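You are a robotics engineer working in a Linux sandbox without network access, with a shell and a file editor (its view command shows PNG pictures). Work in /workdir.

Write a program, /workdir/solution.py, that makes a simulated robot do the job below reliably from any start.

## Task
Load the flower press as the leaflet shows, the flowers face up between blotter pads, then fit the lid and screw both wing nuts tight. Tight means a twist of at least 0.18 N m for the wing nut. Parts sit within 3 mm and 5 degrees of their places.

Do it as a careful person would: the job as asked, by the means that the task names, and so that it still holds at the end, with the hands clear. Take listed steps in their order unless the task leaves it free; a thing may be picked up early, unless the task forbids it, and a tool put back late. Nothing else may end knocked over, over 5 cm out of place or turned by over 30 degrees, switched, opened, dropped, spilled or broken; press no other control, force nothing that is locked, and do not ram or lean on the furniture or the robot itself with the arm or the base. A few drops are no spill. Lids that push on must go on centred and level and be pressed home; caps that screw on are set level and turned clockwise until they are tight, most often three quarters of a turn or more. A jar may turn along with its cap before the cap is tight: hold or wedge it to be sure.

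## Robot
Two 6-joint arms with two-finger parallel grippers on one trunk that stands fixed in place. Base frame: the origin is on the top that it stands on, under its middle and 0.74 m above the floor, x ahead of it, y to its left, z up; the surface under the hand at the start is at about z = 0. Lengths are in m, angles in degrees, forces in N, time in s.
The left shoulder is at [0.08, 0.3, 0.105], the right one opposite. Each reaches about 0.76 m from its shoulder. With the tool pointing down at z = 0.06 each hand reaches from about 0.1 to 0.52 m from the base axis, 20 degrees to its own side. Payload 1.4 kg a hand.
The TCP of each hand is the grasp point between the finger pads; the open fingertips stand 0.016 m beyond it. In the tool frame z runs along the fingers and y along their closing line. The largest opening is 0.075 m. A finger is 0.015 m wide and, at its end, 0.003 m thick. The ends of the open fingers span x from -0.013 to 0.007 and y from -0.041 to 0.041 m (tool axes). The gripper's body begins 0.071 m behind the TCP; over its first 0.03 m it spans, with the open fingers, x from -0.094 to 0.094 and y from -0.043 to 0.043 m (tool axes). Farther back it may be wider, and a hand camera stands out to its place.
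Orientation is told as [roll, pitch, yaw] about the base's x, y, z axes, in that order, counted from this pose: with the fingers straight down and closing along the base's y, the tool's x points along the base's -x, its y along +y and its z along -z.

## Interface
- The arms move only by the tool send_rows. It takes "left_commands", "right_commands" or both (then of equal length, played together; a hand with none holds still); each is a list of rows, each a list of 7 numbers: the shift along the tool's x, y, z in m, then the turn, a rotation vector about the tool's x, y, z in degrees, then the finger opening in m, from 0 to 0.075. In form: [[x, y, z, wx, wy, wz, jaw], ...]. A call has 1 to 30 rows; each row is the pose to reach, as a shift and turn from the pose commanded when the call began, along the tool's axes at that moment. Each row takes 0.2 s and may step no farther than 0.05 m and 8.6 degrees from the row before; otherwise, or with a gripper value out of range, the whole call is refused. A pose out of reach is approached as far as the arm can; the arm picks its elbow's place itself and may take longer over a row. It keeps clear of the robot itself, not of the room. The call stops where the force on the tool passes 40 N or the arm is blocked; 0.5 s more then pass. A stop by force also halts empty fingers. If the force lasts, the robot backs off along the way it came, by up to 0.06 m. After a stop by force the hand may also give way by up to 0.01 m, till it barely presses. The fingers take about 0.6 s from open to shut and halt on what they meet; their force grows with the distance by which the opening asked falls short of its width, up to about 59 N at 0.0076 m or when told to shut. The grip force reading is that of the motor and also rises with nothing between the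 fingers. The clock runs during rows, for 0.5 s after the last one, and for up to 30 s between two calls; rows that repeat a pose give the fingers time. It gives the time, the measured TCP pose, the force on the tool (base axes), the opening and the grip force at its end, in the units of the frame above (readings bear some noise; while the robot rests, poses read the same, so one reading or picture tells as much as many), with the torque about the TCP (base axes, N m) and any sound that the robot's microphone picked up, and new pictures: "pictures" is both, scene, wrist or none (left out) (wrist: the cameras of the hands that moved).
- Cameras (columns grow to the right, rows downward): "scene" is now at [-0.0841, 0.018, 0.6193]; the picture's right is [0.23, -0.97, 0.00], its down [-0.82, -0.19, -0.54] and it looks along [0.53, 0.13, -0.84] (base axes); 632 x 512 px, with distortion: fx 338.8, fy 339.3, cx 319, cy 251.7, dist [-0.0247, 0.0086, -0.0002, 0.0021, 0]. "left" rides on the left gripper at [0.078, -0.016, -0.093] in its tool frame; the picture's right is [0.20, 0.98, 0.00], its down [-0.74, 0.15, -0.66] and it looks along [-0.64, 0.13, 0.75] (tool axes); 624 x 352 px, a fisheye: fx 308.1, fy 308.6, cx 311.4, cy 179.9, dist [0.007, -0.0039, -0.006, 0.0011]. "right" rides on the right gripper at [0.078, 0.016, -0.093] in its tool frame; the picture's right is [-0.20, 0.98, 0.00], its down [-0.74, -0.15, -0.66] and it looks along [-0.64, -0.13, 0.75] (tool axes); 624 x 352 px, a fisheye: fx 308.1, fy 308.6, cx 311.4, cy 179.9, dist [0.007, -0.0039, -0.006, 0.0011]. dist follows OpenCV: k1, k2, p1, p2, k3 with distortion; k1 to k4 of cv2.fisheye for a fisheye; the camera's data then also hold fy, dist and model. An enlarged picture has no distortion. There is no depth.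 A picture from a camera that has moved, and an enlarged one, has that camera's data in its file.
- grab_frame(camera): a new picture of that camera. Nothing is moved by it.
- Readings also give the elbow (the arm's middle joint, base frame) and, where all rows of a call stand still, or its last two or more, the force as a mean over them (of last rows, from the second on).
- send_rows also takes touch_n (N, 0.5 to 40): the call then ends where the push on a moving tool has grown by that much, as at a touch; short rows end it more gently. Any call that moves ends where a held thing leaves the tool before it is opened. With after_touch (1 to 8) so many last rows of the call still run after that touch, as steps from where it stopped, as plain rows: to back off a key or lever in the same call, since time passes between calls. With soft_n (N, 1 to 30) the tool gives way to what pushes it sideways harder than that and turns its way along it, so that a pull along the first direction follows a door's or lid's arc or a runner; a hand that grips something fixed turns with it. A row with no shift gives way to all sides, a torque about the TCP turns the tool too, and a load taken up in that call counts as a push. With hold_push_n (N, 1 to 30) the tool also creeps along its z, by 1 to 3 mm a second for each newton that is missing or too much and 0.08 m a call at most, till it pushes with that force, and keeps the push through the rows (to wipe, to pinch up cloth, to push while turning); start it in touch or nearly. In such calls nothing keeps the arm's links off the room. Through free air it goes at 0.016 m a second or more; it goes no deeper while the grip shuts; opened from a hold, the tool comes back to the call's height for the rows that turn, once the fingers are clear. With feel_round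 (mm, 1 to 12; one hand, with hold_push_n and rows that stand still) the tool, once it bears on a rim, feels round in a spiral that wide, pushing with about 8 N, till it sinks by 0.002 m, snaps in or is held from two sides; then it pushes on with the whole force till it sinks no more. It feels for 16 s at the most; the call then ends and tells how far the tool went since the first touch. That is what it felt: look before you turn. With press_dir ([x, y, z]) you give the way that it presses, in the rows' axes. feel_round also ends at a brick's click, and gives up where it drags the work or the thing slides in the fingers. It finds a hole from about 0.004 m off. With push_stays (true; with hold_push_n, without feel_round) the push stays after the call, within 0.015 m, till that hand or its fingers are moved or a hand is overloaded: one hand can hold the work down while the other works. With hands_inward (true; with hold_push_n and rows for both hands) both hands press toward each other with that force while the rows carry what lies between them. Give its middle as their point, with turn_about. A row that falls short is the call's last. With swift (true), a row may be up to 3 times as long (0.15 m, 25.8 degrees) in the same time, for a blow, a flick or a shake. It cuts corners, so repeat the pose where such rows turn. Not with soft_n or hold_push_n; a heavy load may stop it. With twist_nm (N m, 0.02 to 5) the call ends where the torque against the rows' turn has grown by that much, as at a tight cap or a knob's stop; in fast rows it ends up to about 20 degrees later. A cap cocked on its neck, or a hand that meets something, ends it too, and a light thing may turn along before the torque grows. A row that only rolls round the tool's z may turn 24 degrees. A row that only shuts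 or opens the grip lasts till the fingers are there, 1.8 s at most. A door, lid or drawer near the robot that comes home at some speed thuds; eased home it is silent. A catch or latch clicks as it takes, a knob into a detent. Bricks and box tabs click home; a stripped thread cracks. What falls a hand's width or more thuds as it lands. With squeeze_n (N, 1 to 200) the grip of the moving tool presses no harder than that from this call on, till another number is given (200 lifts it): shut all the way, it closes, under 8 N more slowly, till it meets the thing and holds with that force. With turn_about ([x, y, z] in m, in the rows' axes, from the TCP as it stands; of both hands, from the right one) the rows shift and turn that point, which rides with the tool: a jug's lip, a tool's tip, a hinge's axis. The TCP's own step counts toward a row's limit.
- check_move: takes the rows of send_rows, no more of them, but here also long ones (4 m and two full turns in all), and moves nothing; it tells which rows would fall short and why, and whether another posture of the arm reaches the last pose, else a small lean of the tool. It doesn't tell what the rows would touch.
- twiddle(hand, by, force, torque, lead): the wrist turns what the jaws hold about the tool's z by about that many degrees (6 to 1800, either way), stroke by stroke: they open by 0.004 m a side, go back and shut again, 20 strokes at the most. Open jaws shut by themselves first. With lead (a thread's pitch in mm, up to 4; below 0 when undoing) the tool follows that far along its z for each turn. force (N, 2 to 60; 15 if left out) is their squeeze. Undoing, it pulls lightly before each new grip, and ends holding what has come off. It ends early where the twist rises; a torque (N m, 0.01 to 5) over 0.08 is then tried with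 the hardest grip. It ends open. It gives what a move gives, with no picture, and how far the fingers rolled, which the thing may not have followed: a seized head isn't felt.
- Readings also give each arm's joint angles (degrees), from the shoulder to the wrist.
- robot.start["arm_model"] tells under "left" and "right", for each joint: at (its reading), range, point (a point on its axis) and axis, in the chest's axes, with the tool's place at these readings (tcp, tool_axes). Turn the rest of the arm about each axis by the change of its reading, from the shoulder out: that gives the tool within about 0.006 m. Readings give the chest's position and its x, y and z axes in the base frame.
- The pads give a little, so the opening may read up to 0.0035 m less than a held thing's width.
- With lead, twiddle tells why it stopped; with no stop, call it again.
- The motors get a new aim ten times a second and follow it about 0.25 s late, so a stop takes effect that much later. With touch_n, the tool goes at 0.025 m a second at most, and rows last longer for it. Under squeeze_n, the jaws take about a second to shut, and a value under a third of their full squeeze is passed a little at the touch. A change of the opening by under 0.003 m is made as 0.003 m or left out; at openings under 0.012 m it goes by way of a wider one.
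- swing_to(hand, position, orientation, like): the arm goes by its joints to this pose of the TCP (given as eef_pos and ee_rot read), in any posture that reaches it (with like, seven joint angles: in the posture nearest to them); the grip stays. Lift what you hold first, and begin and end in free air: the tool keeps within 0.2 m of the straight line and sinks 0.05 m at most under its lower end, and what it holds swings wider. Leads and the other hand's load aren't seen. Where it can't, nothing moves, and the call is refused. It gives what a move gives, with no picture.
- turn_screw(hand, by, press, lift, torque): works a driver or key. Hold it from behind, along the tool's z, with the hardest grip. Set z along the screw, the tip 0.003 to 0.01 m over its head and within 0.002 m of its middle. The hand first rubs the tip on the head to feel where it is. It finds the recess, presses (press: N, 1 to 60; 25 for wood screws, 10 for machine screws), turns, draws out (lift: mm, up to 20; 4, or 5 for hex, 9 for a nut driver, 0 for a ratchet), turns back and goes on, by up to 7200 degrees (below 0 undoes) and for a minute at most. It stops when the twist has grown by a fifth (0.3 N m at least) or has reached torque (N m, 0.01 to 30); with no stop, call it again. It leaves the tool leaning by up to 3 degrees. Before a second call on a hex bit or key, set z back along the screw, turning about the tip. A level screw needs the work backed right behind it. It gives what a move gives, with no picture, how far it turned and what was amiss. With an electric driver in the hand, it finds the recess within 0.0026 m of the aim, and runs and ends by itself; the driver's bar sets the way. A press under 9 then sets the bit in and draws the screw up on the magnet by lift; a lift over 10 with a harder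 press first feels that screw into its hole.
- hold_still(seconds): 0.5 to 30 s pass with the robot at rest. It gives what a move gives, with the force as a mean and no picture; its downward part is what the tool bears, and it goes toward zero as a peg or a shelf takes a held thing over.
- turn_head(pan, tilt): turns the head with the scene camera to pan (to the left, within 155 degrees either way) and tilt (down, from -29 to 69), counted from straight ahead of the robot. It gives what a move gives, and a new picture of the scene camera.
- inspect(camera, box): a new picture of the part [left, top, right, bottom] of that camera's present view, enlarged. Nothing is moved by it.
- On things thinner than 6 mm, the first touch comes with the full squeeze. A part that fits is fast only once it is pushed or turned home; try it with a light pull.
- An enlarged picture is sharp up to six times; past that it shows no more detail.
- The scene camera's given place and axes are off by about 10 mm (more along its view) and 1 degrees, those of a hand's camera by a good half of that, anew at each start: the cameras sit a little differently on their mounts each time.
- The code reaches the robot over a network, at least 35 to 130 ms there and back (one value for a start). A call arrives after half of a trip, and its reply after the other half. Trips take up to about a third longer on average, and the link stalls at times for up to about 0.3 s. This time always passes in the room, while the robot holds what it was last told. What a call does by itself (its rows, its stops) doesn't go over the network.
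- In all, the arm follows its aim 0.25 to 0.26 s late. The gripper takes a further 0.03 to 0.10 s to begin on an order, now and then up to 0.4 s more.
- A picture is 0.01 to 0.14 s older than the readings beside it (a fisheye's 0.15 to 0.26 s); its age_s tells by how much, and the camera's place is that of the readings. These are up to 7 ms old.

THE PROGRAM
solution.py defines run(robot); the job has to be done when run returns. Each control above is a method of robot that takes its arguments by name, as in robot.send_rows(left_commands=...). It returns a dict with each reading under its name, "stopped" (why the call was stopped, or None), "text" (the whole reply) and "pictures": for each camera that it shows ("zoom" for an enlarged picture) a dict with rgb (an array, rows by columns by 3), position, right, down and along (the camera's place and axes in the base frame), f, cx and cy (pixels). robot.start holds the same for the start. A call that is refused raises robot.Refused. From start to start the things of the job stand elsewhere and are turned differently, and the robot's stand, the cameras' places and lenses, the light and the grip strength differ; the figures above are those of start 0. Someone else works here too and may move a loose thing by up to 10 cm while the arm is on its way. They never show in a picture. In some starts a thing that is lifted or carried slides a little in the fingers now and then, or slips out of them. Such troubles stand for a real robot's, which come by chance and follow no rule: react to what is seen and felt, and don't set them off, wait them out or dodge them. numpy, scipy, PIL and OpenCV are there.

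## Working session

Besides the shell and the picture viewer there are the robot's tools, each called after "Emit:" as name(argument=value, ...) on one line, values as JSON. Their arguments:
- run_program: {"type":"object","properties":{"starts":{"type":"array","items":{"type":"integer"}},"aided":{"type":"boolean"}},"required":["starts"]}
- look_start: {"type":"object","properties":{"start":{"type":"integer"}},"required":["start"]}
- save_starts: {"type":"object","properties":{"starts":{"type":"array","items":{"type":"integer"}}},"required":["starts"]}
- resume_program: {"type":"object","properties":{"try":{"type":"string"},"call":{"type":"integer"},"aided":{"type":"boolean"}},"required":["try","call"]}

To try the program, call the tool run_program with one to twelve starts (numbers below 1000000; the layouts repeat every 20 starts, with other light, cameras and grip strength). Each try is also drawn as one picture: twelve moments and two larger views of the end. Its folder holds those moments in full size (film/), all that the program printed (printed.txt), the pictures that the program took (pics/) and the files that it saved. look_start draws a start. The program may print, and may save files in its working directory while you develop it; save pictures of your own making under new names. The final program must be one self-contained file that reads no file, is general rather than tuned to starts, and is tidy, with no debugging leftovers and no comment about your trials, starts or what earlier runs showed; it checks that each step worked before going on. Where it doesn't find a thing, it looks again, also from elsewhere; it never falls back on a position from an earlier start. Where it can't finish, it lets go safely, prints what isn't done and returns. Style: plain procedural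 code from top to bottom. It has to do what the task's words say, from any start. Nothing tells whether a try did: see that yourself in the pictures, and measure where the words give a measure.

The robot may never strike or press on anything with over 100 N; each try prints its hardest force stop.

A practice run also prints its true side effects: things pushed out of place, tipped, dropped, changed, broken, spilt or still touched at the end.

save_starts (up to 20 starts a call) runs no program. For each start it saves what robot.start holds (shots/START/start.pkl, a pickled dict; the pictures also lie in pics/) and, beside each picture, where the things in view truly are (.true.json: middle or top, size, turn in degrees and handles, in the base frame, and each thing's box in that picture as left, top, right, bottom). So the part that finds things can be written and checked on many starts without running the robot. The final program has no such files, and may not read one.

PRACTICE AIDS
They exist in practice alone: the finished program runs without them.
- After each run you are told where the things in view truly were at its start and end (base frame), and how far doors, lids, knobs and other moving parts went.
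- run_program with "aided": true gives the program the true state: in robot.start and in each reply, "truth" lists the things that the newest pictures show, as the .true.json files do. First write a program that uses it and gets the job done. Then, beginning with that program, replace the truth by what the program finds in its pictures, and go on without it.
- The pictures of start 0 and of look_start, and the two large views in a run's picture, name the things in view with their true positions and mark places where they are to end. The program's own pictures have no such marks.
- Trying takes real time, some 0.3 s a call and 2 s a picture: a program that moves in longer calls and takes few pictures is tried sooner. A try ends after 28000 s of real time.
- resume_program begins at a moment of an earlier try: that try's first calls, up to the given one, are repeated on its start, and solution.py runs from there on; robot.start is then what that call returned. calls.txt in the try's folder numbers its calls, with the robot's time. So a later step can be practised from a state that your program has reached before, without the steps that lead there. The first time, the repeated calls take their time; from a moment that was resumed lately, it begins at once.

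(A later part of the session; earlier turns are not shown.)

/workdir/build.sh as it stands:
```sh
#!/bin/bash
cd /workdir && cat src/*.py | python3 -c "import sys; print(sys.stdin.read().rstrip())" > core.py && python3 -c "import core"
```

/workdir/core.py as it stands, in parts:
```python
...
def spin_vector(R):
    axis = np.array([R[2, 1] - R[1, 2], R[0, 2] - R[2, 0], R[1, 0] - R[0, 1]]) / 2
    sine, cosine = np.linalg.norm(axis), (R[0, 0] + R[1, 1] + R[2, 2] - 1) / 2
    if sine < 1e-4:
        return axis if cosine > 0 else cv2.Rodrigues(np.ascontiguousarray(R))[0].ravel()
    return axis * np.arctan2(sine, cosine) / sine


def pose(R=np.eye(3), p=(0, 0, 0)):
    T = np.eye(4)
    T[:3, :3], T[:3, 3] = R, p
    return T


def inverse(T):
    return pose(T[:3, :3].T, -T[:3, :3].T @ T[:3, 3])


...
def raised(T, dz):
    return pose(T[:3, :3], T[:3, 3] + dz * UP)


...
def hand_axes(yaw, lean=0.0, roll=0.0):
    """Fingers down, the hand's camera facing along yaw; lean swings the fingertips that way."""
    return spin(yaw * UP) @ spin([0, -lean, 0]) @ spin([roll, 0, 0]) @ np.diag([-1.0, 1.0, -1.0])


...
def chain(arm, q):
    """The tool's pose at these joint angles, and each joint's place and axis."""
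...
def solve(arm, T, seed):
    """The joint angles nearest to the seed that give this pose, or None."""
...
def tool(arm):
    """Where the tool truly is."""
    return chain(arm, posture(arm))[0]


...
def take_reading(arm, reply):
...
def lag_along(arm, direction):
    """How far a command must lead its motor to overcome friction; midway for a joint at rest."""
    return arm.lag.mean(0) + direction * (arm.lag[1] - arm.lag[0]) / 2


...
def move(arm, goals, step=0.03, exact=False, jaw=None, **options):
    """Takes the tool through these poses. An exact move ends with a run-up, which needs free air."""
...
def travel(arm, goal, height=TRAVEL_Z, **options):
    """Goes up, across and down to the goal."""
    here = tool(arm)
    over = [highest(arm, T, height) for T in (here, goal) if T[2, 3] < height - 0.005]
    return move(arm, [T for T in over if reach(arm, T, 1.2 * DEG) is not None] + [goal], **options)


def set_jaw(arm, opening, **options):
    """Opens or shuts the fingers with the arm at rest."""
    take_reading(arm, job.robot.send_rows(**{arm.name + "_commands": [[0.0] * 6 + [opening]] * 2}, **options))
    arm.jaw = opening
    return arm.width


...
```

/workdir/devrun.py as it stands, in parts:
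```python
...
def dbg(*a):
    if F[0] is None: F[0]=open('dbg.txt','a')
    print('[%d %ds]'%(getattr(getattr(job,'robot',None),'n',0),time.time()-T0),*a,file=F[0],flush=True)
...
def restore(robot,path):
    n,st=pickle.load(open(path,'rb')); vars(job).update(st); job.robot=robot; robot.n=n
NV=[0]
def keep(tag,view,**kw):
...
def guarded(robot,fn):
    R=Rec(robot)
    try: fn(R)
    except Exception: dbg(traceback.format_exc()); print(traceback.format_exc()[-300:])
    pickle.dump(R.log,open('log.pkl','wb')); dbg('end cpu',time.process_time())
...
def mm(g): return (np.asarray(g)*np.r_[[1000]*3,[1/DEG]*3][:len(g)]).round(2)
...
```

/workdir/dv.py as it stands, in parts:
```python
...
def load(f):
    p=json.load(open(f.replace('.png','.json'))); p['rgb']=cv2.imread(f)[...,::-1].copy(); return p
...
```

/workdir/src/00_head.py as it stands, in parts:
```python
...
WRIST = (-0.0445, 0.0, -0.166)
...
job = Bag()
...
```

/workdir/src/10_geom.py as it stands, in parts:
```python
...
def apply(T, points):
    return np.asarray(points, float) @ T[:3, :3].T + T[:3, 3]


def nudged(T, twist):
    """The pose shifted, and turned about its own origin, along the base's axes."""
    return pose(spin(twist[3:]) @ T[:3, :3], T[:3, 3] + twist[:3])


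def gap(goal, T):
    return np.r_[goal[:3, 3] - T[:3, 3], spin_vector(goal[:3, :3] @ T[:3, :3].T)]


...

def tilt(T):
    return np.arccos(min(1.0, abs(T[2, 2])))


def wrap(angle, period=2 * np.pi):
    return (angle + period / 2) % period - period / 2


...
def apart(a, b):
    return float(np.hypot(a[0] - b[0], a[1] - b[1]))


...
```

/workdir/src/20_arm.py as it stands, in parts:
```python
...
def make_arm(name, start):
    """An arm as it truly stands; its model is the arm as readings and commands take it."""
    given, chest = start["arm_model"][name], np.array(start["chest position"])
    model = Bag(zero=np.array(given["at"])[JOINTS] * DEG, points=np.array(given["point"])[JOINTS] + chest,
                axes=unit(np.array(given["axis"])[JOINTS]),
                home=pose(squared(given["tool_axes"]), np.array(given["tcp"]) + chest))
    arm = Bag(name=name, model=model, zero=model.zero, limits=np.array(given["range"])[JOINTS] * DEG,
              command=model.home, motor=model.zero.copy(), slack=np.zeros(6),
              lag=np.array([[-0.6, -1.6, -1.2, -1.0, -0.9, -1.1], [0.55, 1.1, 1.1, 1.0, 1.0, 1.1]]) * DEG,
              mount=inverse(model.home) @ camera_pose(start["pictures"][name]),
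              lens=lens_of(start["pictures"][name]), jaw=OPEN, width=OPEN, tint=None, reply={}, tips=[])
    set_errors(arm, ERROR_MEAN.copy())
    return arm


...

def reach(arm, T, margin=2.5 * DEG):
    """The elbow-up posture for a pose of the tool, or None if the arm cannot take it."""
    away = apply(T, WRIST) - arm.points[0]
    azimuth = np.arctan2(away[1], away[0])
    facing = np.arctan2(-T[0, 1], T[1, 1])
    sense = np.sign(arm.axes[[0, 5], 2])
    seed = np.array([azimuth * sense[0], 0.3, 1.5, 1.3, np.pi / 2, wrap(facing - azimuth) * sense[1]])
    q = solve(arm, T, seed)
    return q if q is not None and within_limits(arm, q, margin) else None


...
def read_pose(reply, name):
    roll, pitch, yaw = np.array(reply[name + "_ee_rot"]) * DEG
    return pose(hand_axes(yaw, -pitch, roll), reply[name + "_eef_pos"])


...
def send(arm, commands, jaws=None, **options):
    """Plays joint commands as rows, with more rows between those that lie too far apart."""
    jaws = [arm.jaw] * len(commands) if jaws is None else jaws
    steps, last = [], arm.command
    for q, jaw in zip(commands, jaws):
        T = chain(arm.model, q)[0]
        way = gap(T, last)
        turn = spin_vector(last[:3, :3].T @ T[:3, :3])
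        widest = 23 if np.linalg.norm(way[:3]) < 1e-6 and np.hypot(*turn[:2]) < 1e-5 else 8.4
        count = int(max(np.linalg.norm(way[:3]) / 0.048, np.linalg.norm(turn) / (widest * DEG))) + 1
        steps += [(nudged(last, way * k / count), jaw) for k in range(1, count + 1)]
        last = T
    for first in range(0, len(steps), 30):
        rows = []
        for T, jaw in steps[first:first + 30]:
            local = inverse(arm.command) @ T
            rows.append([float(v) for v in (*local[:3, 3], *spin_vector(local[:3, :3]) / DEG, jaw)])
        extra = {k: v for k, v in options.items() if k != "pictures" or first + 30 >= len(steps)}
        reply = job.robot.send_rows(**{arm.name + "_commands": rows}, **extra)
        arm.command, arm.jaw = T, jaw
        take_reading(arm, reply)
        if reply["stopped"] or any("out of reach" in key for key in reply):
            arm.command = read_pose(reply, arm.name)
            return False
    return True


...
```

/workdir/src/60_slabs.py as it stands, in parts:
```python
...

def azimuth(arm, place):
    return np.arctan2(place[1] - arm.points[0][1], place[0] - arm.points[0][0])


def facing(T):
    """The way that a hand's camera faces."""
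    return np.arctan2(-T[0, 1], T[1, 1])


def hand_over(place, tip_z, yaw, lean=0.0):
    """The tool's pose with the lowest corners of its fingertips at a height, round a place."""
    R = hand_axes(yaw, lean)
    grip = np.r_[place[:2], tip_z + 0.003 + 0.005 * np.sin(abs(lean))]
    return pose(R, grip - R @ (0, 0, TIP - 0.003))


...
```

Emit:
resume_program(try="runs/006_start0", call=37)

```text
start 0: the program ran to its end; ended at 162 s after 20 calls; force stops 0; side effects: none; picture: runs/010_start0/film.png
truly, at the start (base frame, m): press base middle [0.327, 0.12, 0.052], turned -90.0 degrees; blotter pad middle [0.191, 0.36, 0.019], turned -90.0 degrees; yellow chrysanthemum head middle [0.218, -0.026, 0.013], turned 138.0 degrees; yellow chrysanthemum head middle [0.493, -0.238, 0.008], turned -89.0 degrees; yellow chrysanthemum head middle [0.149, 0.006, 0.011], turned -134.0 degrees; blotter pad middle [0.275, 0.36, 0.019], turned -90.0 degrees; purple aster head middle [0.377, -0.24, 0.009], turned 158.0 degrees; purple aster head middle [0.335, -0.025, 0.013], turned -74.0 degrees; purple aster head middle [0.478, -0.151, 0.013], turned -167.0 degrees; blotter pad middle [0.359, 0.36, 0.019], turned -90.0 degrees; pink daisy head middle [0.385, -0.174, 0.013], turned -83.0 degrees; pink daisy head middle [0.322, -0.117, 0.013], turned 149.0 degrees; pink daisy head middle [0.418, -0.074, 0.013], turned 89.0 degrees; blotter pad middle [0.443, 0.36, 0.019], turned -90.0 degrees; press lid middle [0.439, 0.12, 0.014], turned -90.0 degrees; wing nut middle [0.219, 0.153, 0.017], turned -133.0 degrees
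truly, at the end (base frame, m): press base middle [0.327, 0.12, 0.052], turned -90.0 degrees; blotter pad middle [0.191, 0.36, 0.019], turned -90.0 degrees; yellow chrysanthemum head middle [0.218, -0.026, 0.013], turned 138.0 degrees; yellow chrysanthemum head middle [0.493, -0.238, 0.008], turned -89.0 degrees; yellow chrysanthemum head middle [0.149, 0.006, 0.011], turned -134.0 degrees; blotter pad middle [0.275, 0.36, 0.019], turned -90.0 degrees; purple aster head middle [0.377, -0.24, 0.009], turned 158.0 degrees; purple aster head middle [0.335, -0.025, 0.013], turned -74.0 degrees; purple aster head middle [0.478, -0.151, 0.013], turned -167.0 degrees; blotter pad middle [0.359, 0.36, 0.019], turned -90.0 degrees; pink daisy head middle [0.385, -0.174, 0.013], turned -83.0 degrees; pink daisy head middle [0.322, -0.117, 0.013], turned 149.0 degrees; pink daisy head middle [0.418, -0.074, 0.013], turned 89.0 degrees; blotter pad middle [0.443, 0.36, 0.019], turned -90.0 degrees; press lid middle [0.439, 0.12, 0.014], turned -90.0 degrees; wing nut middle [0.219, 0.153, 0.017], turned -133.0 degrees
)); checkpoint('pad%d'%n)
                         ~~~~~~~~~^^^^^^^^^
  File "/workdir/core.py", line 1121, in take_slab
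    if lower(arm, grip) > 0.003:
       ~~~~~^^^^^^^^^^^
  File "/workdir/core.py", line 1105, in lower
    raise Mishap("the hand was stopped")
core.Mishap: the hand was stopped
```

```bash
cd /workdir && head -7 runs/010_start0/dbg.txt | cut -c1-400; cat > show.py <<'E'
import sys; from devrun import *
log=pickle.load(open(sys.argv[1]+'/log.pkl','rb')); a,b=int(sys.argv[2]),int(sys.argv[3]); arm=sys.argv[4] if len(sys.argv)>4 else 'left'
for n,name,kw,r in log:
    if a<=n<=b and arm+'_eef_pos' in r and name not in('inspect','grab_frame'):
        rows=kw.get(arm+'_commands')
        print(n,name[:5],len(rows) if rows else '','t%.1f'%r['time'],(np.array(r[arm+'_eef_pos'])*1000).round(1),r[arm+'_ee_rot'],'F',r[arm+'_contact_force'],'M',r[arm+'_wrist_torque'],'w',r[arm+'_width'],'q',np.array(r[arm+'_joint angles'])[JOINTS],r['stopped'] or '')
E
python3 show.py runs/010_start0 40 57
```

```text
[40 16s] press 0.863013698630137 126 [ 0.02  1.03  0.87 -0.11  0.06  0.1 ]
[41 17s] !! call 41 send_rows None [('left hand out of reach, approached as far as the arm can', "row 9 (row 9: the arm would meet the robot's body; short by 0.005 m and 0.0 degrees)")]
[42 18s] take pad 0.9554140127388535 150 [-1.23 -0.5  -0.25 -0.07  0.11 -0.09]
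[43 19s] !! call 43 send_rows None [('left hand out of reach, approached as far as the arm can', "row 1 (row 1: the arm would meet the robot's body; short by 0.01 m and 4.0 degrees)")]
[44 19s] !! call 44 send_rows None [('left hand out of reach, approached as far as the arm can', "row 1 (row 1: the arm would meet the robot's body; short by 0.009 m and 3.0 degrees)")]
[45 20s] !! call 45 send_rows None [('left hand out of reach, approached as far as the arm can', "row 1 (row 1: the arm would meet the robot's body; short by 0.009 m and 3.0 degrees)")]
[46 21s] !! call 46 send_rows None [('left hand out of reach, approached as far as the arm can', "row 1 (row 1: the arm would meet the robot's body; short by 0.009 m and 3.0 degrees)")]
41 send_ 18 t148.6 [190.  359.7  68.9] [-1.4, 1.5, -87.4] F [4.0, -1.8, 2.6] M [-0.03, -0.1, 0.1] w 0.0749 q [ -4.9 -30.  139.7  71.7  91.6 -92.3] 
43 send_ 9 t149.7 [191.1 360.3  68.6] [-1.5, 1.5, -88.9] F [4.3, -2.6, 1.4] M [-0.08, -0.05, 0.07] w 0.0749 q [ -5.1 -30.1 139.7  71.8  91.6 -93.9] 
44 send_ 9 t150.6 [191.  360.3  68.5] [-1.5, 1.5, -88.9] F [4.3, -2.2, 2.6] M [-0.07, -0.07, 0.08] w 0.0749 q [ -5.1 -30.1 139.7  71.8  91.6 -93.9] 
45 send_ 9 t151.4 [190.9 360.3  68.5] [-1.5, 1.5, -88.9] F [3.7, -2.4, 1.6] M [-0.1, -0.08, 0.07] w 0.0749 q [ -5.1 -30.1 139.7  71.8  91.6 -93.9] 
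46 send_ 9 t152.3 [190.8 360.3  68.4] [-1.6, 1.5, -88.9] F [3.3, -3.1, 0.8] M [-0.06, -0.09, 0.09] w 0.0749 q [ -5.1 -30.1 139.8  71.8  91.6 -93.9] 
47 send_ 9 t153.2 [190.7 360.4  68.4] [-1.6, 1.5, -88.9] F [3.6, -2.2, 2.2] M [-0.06, -0.06, 0.1] w 0.0749 q [ -5.1 -30.1 139.8  71.8  91.6 -93.9] 
48 send_ 9 t154.0 [190.6 360.4  68.3] [-1.6, 1.5, -88.8] F [3.5, -1.9, 2.2] M [-0.05, -0.06, 0.12] w 0.0749 q [ -5.1 -30.1 139.8  71.8  91.6 -93.9] 
49 send_ 9 t154.9 [190.3 360.5  68.1] [-1.6, 1.5, -88.8] F [3.4, -1.6, 2.3] M [-0.08, -0.09, 0.06] w 0.0749 q [ -5.1 -30.1 139.8  71.8  91.6 -93.9] 
50 send_ 9 t155.8 [190.4 360.6  68. ] [-1.6, 1.5, -88.8] F [3.2, -2.2, 1.9] M [-0.06, -0.11, 0.07] w 0.0749 q [ -5.2 -30.1 139.8  71.7  91.6 -93.9] 
51 send_ 9 t156.6 [190.3 360.6  67.9] [-1.6, 1.5, -88.8] F [2.2, -2.2, 0.9] M [-0.08, -0.12, 0.1] w 0.0749 q [ -5.2 -30.1 139.8  71.7  91.6 -93.9] 
52 send_ 9 t157.5 [190.2 360.6  67.9] [-1.6, 1.5, -88.8] F [3.0, -1.8, 0.9] M [-0.02, -0.02, 0.05] w 0.0749 q [ -5.2 -30.1 139.8  71.7  91.6 -94. ] 
53 send_ 9 t158.4 [190.2 360.6  67.8] [-1.6, 1.5, -88.8] F [2.7, -1.0, 1.8] M [-0.08, -0.1, 0.08] w 0.0749 q [ -5.2 -30.1 139.9  71.7  91.6 -94. ] 
54 send_ 9 t159.3 [190.1 360.7  67.8] [-1.6, 1.5, -88.8] F [2.9, -2.2, 2.2] M [-0.05, -0.03, 0.07] w 0.0749 q [ -5.2 -30.1 139.9  71.7  91.6 -94. ] 
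55 send_ 9 t160.2 [190.  360.7  67.7] [-1.6, 1.5, -88.8] F [3.0, -2.3, 2.5] M [-0.08, -0.06, 0.06] w 0.0749 q [ -5.2 -30.1 139.9  71.7  91.6 -94. ] 
56 send_ 9 t161.1 [189.9 360.7  67.6] [-1.7, 1.5, -88.8] F [2.6, -2.5, 1.2] M [-0.05, -0.06, 0.07] w 0.0749 q [ -5.2 -30.1 139.9  71.7  91.6 -94. ] 
57 send_ 13 t161.9 [189.8 360.7  67.6] [-1.7, 1.5, -88.8] F [2.8, -2.2, 2.1] M [-0.03, -0.05, 0.09] w 0.0749 q [ -5.2 -30.1 139.9  71.7  91.6 -94. ] 
```

```bash
cd /workdir && cp solution.py tmp/sol_pad.py; cat > solution.py <<'E'
import sys; sys.path.insert(0,'/workdir')
from devrun import *
def row(arm,T,jaw=.075):
    l=inverse(arm.command)@T; return [float(v) for v in (*l[:3,3],*spin_vector(l[:3,:3])/DEG,jaw)]
def main(R):
    restore(R,'/workdir/tmp/ck_cal2.pkl'); arm=job.left
    travel(arm,pose(hand_axes(-30*DEG),(0.25,0.2,0.1)),exact=True)
    b=arm.model.points[0]
    for az in (-45,20):
      for z in (0.025,0.065,0.128):
        s=''
        for turn in (-110,-90,-45,0,45,90,110):
            last=None
            for r in (0.2,0.18,0.16,0.14,0.12):
                T=pose(hand_axes((az+turn)*DEG),(b[0]+r*np.cos(az*DEG),b[1]+r*np.sin(az*DEG),z))
                T0=pose(T[:3,:3],(b[0]+.26*np.cos(az*DEG),b[1]+.26*np.sin(az*DEG),z))
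                t=R.r.check_move(left_commands=[row(arm,T0),row(arm,T)])['text']
                if 'short' in t and 'by' in t: 
                    if az==20 and turn==0 and z<.03: dbg(t[:300])
                    s+=' %d:%s(%s)'%(turn,last,'b' if 'body' in t else 'j'); break
                q=solve(arm.model,T,np.array([-az*DEG,0,2,1.3,1.57,turn*DEG])); last='%.2f/%s'%(r,q is not None and round(q[2]/DEG))
            else: s+=' %d:%s'%(turn,last)
        dbg(az,z,s)
    for x,y in ((.14,0),(.14,.05),(.14,-.05)):
        s=''
        for yaw in (-170,-135,-90,-45,0,30):
            t=R.r.check_move(left_commands=[row(arm,pose(hand_axes(yaw*DEG),(.2,y,.1))),row(arm,pose(hand_axes(yaw*DEG),(x,y,.025)))])['text']; s+=' %d:%s'%(yaw,'body' if 'body' in t else 'short' if 'short' in t and 'by' in t else 'ok')
        dbg(x,y,s)
    # stop behaviour
    def st(tag): dbg(tag,'cmd-meas',((solve(arm.model,arm.command,arm.motor)-arm.motor)/DEG).round(2),'z %.1f'%(tool(arm)[2,3]*1000),arm.reply['left_contact_force'],arm.reply['stopped'])
    g=pose(hand_axes(-30*DEG),(0.25,0.0,0.04)); travel(arm,g,exact=True); st('above')
    move(arm,[raised(g,-.03)],step=.003,touch_n=4.); st('touch')
    set_jaw(arm,.075); st('rest')
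    for k in range(2): move(arm,[g],exact=True); st('back'); dbg(mm(gap(g,tool(arm))))
    T=chain(arm.model,arm.motor+lag_along(arm,0))[0]; from scipy.spatial.transform import Rotation as Ro
    r=R.swing_to(hand='left',position=[float(v) for v in T[:3,3]],orientation=[float(v) for v in Ro.from_matrix(T[:3,:3]@np.diag([-1.,1,-1])).as_euler('xyz',degrees=True)]); take_reading(arm,r); arm.command=T; st('swing')
    for k in range(2): move(arm,[g],exact=True); st('back'); dbg(mm(gap(g,tool(arm))))
    for dz in (-.014,-.016,-.018,-.02,-.022): move(arm,[raised(g,dz)],step=.003); st('press %.3f'%dz)
    move(arm,[g],exact=True)
def run(robot): guarded(robot,main)
E
```

```text
(no output)
```

Emit:
resume_program(try="runs/006_start0", call=37)

```text
start 0: the program ran to its end; ended at 210 s after 237 calls; force stops 0; side effects: none; picture: runs/011_start0/film.png
truly, at the start (base frame, m): press base middle [0.327, 0.12, 0.052], turned -90.0 degrees; blotter pad middle [0.191, 0.36, 0.019], turned -90.0 degrees; yellow chrysanthemum head middle [0.218, -0.026, 0.013], turned 138.0 degrees; yellow chrysanthemum head middle [0.493, -0.238, 0.008], turned -89.0 degrees; yellow chrysanthemum head middle [0.149, 0.006, 0.011], turned -134.0 degrees; blotter pad middle [0.275, 0.36, 0.019], turned -90.0 degrees; purple aster head middle [0.377, -0.24, 0.009], turned 158.0 degrees; purple aster head middle [0.335, -0.025, 0.013], turned -74.0 degrees; purple aster head middle [0.478, -0.151, 0.013], turned -167.0 degrees; blotter pad middle [0.359, 0.36, 0.019], turned -90.0 degrees; pink daisy head middle [0.385, -0.174, 0.013], turned -83.0 degrees; pink daisy head middle [0.322, -0.117, 0.013], turned 149.0 degrees; pink daisy head middle [0.418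, -0.074, 0.013], turned 89.0 degrees; blotter pad middle [0.443, 0.36, 0.019], turned -90.0 degrees; press lid middle [0.439, 0.12, 0.014], turned -90.0 degrees; wing nut middle [0.219, 0.153, 0.017], turned -133.0 degrees
truly, at the end (base frame, m): press base middle [0.327, 0.12, 0.052], turned -90.0 degrees; blotter pad middle [0.191, 0.36, 0.019], turned -90.0 degrees; yellow chrysanthemum head middle [0.192, -0.083, 0.013], turned 140.0 degrees; yellow chrysanthemum head middle [0.493, -0.238, 0.008], turned -89.0 degrees; yellow chrysanthemum head middle [0.149, 0.006, 0.011], turned -134.0 degrees; blotter pad middle [0.275, 0.36, 0.019], turned -90.0 degrees; purple aster head middle [0.377, -0.24, 0.009], turned 158.0 degrees; purple aster head middle [0.335, -0.025, 0.013], turned -74.0 degrees; purple aster head middle [0.478, -0.151, 0.013], turned -167.0 degrees; blotter pad middle [0.359, 0.36, 0.019], turned -90.0 degrees; pink daisy head middle [0.385, -0.174, 0.013], turned -83.0 degrees; pink daisy head middle [0.322, -0.117, 0.013], turned 149.0 degrees; pink daisy head middle [0.418, -0.074, 0.013], turned 89.0 degrees; blotter pad middle [0.443, 0.36, 0.019], turned -90.0 degrees; press lid middle [0.439, 0.12, 0.014], turned -90.0 degrees; wing nut middle [0.219, 0.153, 0.017], turned -133.0 degrees
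```

```bash
cd /workdir && cut -c1-330 runs/011_start0/dbg.txt
```

```text
[38 18s] -45 0.025  -110:0.16/147(b) -90:0.16/144(b) -45:0.14/143(b) 0:0.16/137(b) 45:0.12/146 90:0.14/147(b) 110:0.14/149(b)
[38 24s] -45 0.065  -110:0.14/141(b) -90:0.14/139(b) -45:0.12/138 0:0.14/134(b) 45:0.12/138 90:0.14/139(b) 110:0.14/141(b)
[38 29s] -45 0.128  -110:0.12/128 -90:0.12/127 -45:0.12/124 0:0.12/123 45:0.12/124 90:0.12/127 110:0.12/128
[38 32s] left hand would fall short: row 2 (row 2: the arm would meet the robot's body; short by 0.003 m and 0.0 degrees; no clear posture reaches the last pose from here; it does with the tool turned by [-14.0, 6.0, 0.0] degrees about the base axes)
[38 34s] 20 0.025  -110:0.14/149(b) -90:0.14/147(b) -45:0.14/143(b) 0:0.18/133(b) 45:0.12/146 90:0.14/147(b) 110:0.14/149(b)
[38 39s] 20 0.065  -110:0.14/141(b) -90:0.14/139(b) -45:0.12/138 0:0.16/130(b) 45:0.12/138 90:0.14/139(b) 110:0.14/141(b)
[38 44s] 20 0.128  -110:0.12/128 -90:0.12/127 -45:0.12/124 0:0.12/123 45:0.12/124 90:0.12/127 110:0.12/128
[38 45s] 0.14 0  -170:ok -135:ok -90:ok -45:ok 0:ok 30:ok
[38 45s] 0.14 0.05  -170:ok -135:ok -90:ok -45:ok 0:ok 30:ok
[38 46s] 0.14 -0.05  -170:ok -135:ok -90:ok -45:ok 0:ok 30:ok
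[39 49s] above cmd-meas [ 0.1  -0.02 -0.46  0.16 -0.03 -0.22] z 39.8 [0.2, -0.1, -0.7] None
[40 50s] !! call 40 send_rows stopped in row 9 (left hand): the force on the tool changed by as much as was asked; the commanded pose now lies on the row's line, as far along as the tool got []
[40 50s] touch cmd-meas [0. 0. 0. 0. 0. 0.] z 23.7 [-0.8, 0.5, 0.9] stopped in row 9 (left hand): the force on the tool changed by as much as was asked; the commanded pose now lies on the row's line, as far along as the tool got
[41 52s] rest cmd-meas [0. 0. 0. 0. 0. 0.] z 23.7 [0.6, 0.8, 0.6] None
[42 55s] back cmd-meas [-0.05  0.03 -0.53  0.08  0.09 -0.16] z 40.0 [-3.3, 4.0, -1.6] None
[42 55s] [ 1.34 -0.44  0.03 -0.03 -0.02  0.02]
[43 56s] back cmd-meas [-0.02 -0.24 -0.   -0.06  0.36  0.08] z 40.5 [-0.6, -0.2, -0.6] None
[43 56s] [ 0.23  1.34 -0.48  0.23 -0.16  0.22]
[44 57s] swing cmd-meas [ 0.07 -0.14 -0.23  0.    0.17 -0.09] z 40.5 [-0.7, 2.9, -1.9] None
[45 59s] back cmd-meas [ 0.07  0.06 -0.32  0.04  0.08 -0.07] z 40.8 [-2.2, 2.4, -2.0] None
[45 59s] [-0.36 -0.45 -0.8   0.06  0.15 -0.08]
[46 60s] back cmd-meas [ 0.14 -0.2   0.04 -0.01  0.27  0.08] z 40.4 [-0.2, 2.6, -1.0] None
[46 60s] [-0.98  0.74 -0.4   0.19 -0.02  0.02]
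[47 62s] press -0.014 cmd-meas [-0.04 -0.09 -0.17  0.02  0.11 -0.13] z 26.2 [-1.5, 1.4, 0.7] None
[48 63s] press -0.016 cmd-meas [ 0.04 -0.   -0.09 -0.05  0.14 -0.04] z 25.0 [-1.5, 2.3, 0.8] None
[49 66s] press -0.018 cmd-meas [-0.12 -0.14  0.15 -0.24 -0.04 -0.17] z 23.2 [-1.7, 1.6, -0.2] None
[50 70s] press -0.020 cmd-meas [-0.11 -0.05  0.46 -0.64 -0.04 -0.01] z 23.1 [-1.7, 1.8, 0.9] None
[51 74s] press -0.022 cmd-meas [-0.12  0.14  0.63 -0.92 -0.09 -0.02] z 23.0 [-0.3, -1.5, 2.2] None
[52 77s] end cpu 1.210659233
```

```bash
cd /workdir
python3 - <<'E'
s=open('/workdir/src/20_arm.py').read()
s=s.replace('''    away = apply(T, WRIST) - arm.points[0]
    azimuth = np.arctan2(away[1], away[0])
    facing = np.arctan2(-T[0, 1], T[1, 1])
    sense = np.sign(arm.axes[[0, 5], 2])
    seed = np.array([azimuth * sense[0], 0.3, 1.5, 1.3, np.pi / 2, wrap(facing - azimuth) * sense[1]])
''','''    wrist, camera = apply(T, [WRIST, (0.1, 0, -0.09)])
    if apart(wrist, arm.points[0]) < 0.145 + 0.2 * margin or apart(camera, arm.points[0]) < 0.075 + 0.2 * margin:
        return None
    way, sense = azimuth(arm, wrist), np.sign(arm.axes[[0, 5], 2])
    seed = np.array([way * sense[0], 0.3, 1.5, 1.3, np.pi / 2, wrap(facing(T) - way) * sense[1]])
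''')
s=s.replace('''def reach(arm, T,''','''def azimuth(arm, place):
    return np.arctan2(place[1] - arm.points[0][1], place[0] - arm.points[0][0])


def reach(arm, T,''')
s=s.replace('''        rows = []
        for T, jaw in steps[first:first + 30]:''','''        rows, begin = [], arm.command
        for T, jaw in steps[first:first + 30]:''')
s=s.replace('''            arm.command = read_pose(reply, arm.name)
            return False
    return True
''','''            arm.command = nearest_on_way([begin] + [T for T, _ in steps[first:first + 30]], read_pose(reply, arm.name))
            arm.in_step = False
            return False
    return True


def nearest_on_way(way, T):
    """Where a stop leaves the command: on the rows' line, as far along as the tool got."""
    poses = [nudged(a, gap(b, a) * share) for a, b in zip(way, way[1:]) for share in np.linspace(0, 1, 11)]
    return min(poses, key=lambda P: np.linalg.norm(gap(P, T) * [1, 1, 1, 0.1, 0.1, 0.1]))


def get_in_step(arm):
    """After a stop, makes sure of the commanded pose by naming it outright. It needs free air."""
    if not arm.in_step:
        T = chain(arm.model, arm.motor + lag_along(arm, 0))[0]
        angles = Rotation.from_matrix(T[:3, :3] @ hand_axes(0)).as_euler("xyz", degrees=True)
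        try:
            take_reading(arm, job.robot.swing_to(hand=arm.name, position=T[:3, 3].tolist(), orientation=angles.tolist()))
            arm.command, arm.in_step = T, True
        except job.robot.Refused:
            pass
''')
s=s.replace('tint=None, reply={}, tips=[])','tint=None, reply={}, tips=[], in_step=True)')
open('/workdir/src/20_arm.py','w').write(s)
s=open('/workdir/src/60_slabs.py').read()
a=s.index('def azimuth'); b=s.index('def hand_over'); s=s[:a]+s[b:]
open('/workdir/src/60_slabs.py','w').write(s)
s=open('/workdir/src/10_geom.py').read()
s=s.replace('''def tilt(T):''','''def facing(T):
    """The way that a hand's camera faces."""
    return np.arctan2(-T[0, 1], T[1, 1])


def tilt(T):''')
open('/workdir/src/10_geom.py','w').write(s)
s=open('/workdir/src/00_head.py').read()
s=s.replace('nnls\n','nnls\nfrom scipy.spatial.transform import Rotation\n')
open('/workdir/src/00_head.py','w').write(s)
s=open('/workdir/devrun.py').read()
s=s.replace("job.robot=robot; robot.n=n","job.robot=robot; robot.n=n\n    for a in job.arms: a.in_step=getattr(a,'in_step',True)")
open('/workdir/devrun.py','w').write(s)
E
./build.sh; cp tmp/sol_pad.py solution.py
```

```text
(no output)
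```

Emit:
resume_program(try="runs/006_start0", call=37)

```text
start 0: the program ran to its end; ended at 246 s after 51 calls; force stops 0; side effects: none; picture: runs/012_start0/film.png
truly, at the start (base frame, m): press base middle [0.327, 0.12, 0.052], turned -90.0 degrees; blotter pad middle [0.191, 0.36, 0.019], turned -90.0 degrees; yellow chrysanthemum head middle [0.218, -0.026, 0.013], turned 138.0 degrees; yellow chrysanthemum head middle [0.493, -0.238, 0.008], turned -89.0 degrees; yellow chrysanthemum head middle [0.149, 0.006, 0.011], turned -134.0 degrees; blotter pad middle [0.275, 0.36, 0.019], turned -90.0 degrees; purple aster head middle [0.377, -0.24, 0.009], turned 158.0 degrees; purple aster head middle [0.335, -0.025, 0.013], turned -74.0 degrees; purple aster head middle [0.478, -0.151, 0.013], turned -167.0 degrees; blotter pad middle [0.359, 0.36, 0.019], turned -90.0 degrees; pink daisy head middle [0.385, -0.174, 0.013], turned -83.0 degrees; pink daisy head middle [0.322, -0.117, 0.013], turned 149.0 degrees; pink daisy head middle [0.418, -0.074, 0.013], turned 89.0 degrees; blotter pad middle [0.443, 0.36, 0.019], turned -90.0 degrees; press lid middle [0.439, 0.12, 0.014], turned -90.0 degrees; wing nut middle [0.219, 0.153, 0.017], turned -133.0 degrees
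truly, at the end (base frame, m): press base middle [0.327, 0.12, 0.052], turned -90.0 degrees; blotter pad middle [0.327, 0.119, 0.027], turned 90.0 degrees; yellow chrysanthemum head middle [0.192, -0.083, 0.013], turned 139.0 degrees; yellow chrysanthemum head middle [0.493, -0.238, 0.008], turned -89.0 degrees; yellow chrysanthemum head middle [0.159, -0.096, 0.015], turned 169.0 degrees; blotter pad middle [0.275, 0.36, 0.019], turned -90.0 degrees; purple aster head middle [0.377, -0.24, 0.009], turned 158.0 degrees; purple aster head middle [0.335, -0.025, 0.013], turned -74.0 degrees; purple aster head middle [0.478, -0.151, 0.013], turned -167.0 degrees; blotter pad middle [0.359, 0.36, 0.019], turned -90.0 degrees; pink daisy head middle [0.385, -0.174, 0.013], turned -83.0 degrees; pink daisy head middle [0.322, -0.117, 0.013], turned 149.0 degrees; pink daisy head middle [0.418, -0.074, 0.013], turned 89.0 degrees; blotter pad middle [0.443, 0.36, 0.019], turned -90.0 degrees; press lid middle [0.439, 0.12, 0.014], turned -90.0 degrees; wing nut middle [0.217, 0.07, 0.017], turned -70.0 degrees
e 21, in main
    move(job.left,[raised(tool(job.left),.04)])
    ~~~~^^^^^^^^^^^^^^^^^^^^^^^^^^^^^^^^^^^^^^^
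  File "/workdir/core.py", line 365, in move
    raise Trouble("the %s hand cannot reach %s" % (arm.name, T[:3, 3].round(3)))
core.Trouble: the left hand cannot reach [ 0.165 -0.095  0.096]
```

```bash
cd /workdir && cut -c1-200 runs/012_start0/dbg.txt | head -80
```

```text
[40 16s] press 0.8783783783783784 130 [-0.1  -0.45  0.7   0.18 -0.02 -0.01]
[43 23s] take pad 0.9875 158 [-0.44  0.71 -0.04  0.19 -0.09  0.03]
[46 28s] at grip [-0.5  -0.25  0.42  0.15 -0.05 -0.16]
[47 30s] width 0.0555 17.2
[50 44s] held pad 0.9013157894736842 137 [-0.23 -0.08  0.13  0.02  0.09 -0.01]
[57 57s] settled True [-0.3  -0.05 -0.38  0.19  0.27 -0.06]
[59 60s] first [-0.81  0.41 -0.83 -0.01  0.07 -0.07]
[60 61s] held pad 0.875 133 [-0.03  0.01  0.01  0.    0.01 -0.  ]
[62 66s] down [-0.1   0.87 -1.24 -0.01  0.06  0.13]
[64 69s] CHECKPOINT pad0
[66 72s] press 0.9882352941176471 84 [0.03 0.6  0.92 0.04 0.13 0.1 ]
[67 73s] pad 0.98 159 [-0.03 -0.97  0.7  -0.25  0.1  -0.12]
[68 73s] flower yellow [0.15  0.008 0.013] 7
[70 77s] see yellow 0.47 1.00 0.058 [ 6.79 -7.15 -0.46 11.73 33.36 -0.  ] [0.1568 0.0008 0.007 ]
[70 77s] MISHAP the flower is no longer where it was
[73 80s] flower yellow [0.146 0.008 0.013] 6
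[75 83s] see yellow 0.49 1.00 0.048 [ 9.83 -7.08  0.66 18.16 23.56 -0.  ] [0.1558 0.0009 0.0082]
[75 83s] MISHAP the flower is no longer where it was
[78 86s] flower yellow [0.144 0.008 0.013] 6
[80 89s] see yellow 0.94 1.00 0.040 [  8.08  -2.15  -0.35   0.78 -14.78   0.  ] [0.1521 0.0059 0.0072]
[82 94s] see yellow 0.97 1.00 0.034 [  0.05   1.37  -0.25  -2.72 -29.83  -0.  ] [0.1521 0.0072 0.0072]
[84 97s] at grip [ 0.27 -0.11 -1.78 -0.05  0.11  0.08]
[85 99s] width 0.0315 2.5
[87 105s] see yellow 0.55 0.82 0.033 [ 7.06 -5.61  1.23 20.53 -2.78  0.  ] [ 0.1732 -0.103   0.0377]
[87 105s] MISHAP the flower slipped out
[88 107s] Traceback (most recent call last):
  File "solution.py", line 18, in main
    if lay_flower(LAYERS[n],k,done): break
       ~~~~~~~~~~^^^^^^^^^^^^^^^^^^
  File "/workdir/core.py", line 1386, in lay_flower
    pass_flower(left, colour, hold, place)
    ~~~~~~~~~~~^^^^^^^^^^^^^^^^^^^^^^^^^^^
  File "/workdir/core.py", line 1351, in pass_flower
    set_flower_down(arm, colour, hold, place, R, FLOWER_JAW)
    ~~~~~~~~~~~~~~~^^^^^^^^^^^^^^^^^^^^^^^^^^^^^^^^^^^^^^^^^
  File "/workdir/core.py", line 1324, in set_flower_down
    hold = flower_in_hand(arm, colour, hold)
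  File "/workdir/core.py", line 1311, in flower_in_hand
    raise Mishap("the flower slipped out")
core.Mishap: the flower slipped out

During handling of the above exception, another exception occurred:

Traceback (most recent call last):
  File "/workdir/devrun.py", line 39, in guarded
    try: fn(R)
         ~~^^^
  File "solution.py", line 21, in main
    move(job.left,[raised(tool(job.left),.04)])
    ~~~~^^^^^^^^^^^^^^^^^^^^^^^^^^^^^^^^^^^^^^^
  File "/workdir/core.py", line 365, in move
    raise Trouble("the %s hand cannot reach %s" % (arm.name, T[:3, 3].round(3)))
core.Trouble: the left hand cannot reach [ 0.165 -0.095  0.096]

[88 107s] end cpu 2.767604246
```

```bash
cd /workdir && wc -l src/*.py && ls runs
```

```text
   49 src/00_head.py
   80 src/10_geom.py
  307 src/20_arm.py
  136 src/30_cam.py
  145 src/40_edges.py
  148 src/45_small.py
  207 src/50_calib.py
  126 src/60_slabs.py
  197 src/70_flowers.py
 1395 total
002_start0
003_start0
004_start0
004_start1
004_start3
005_start0
006_start0
007_start0
008_start0
009_start0
010_start0
011_start0
012_start0
```

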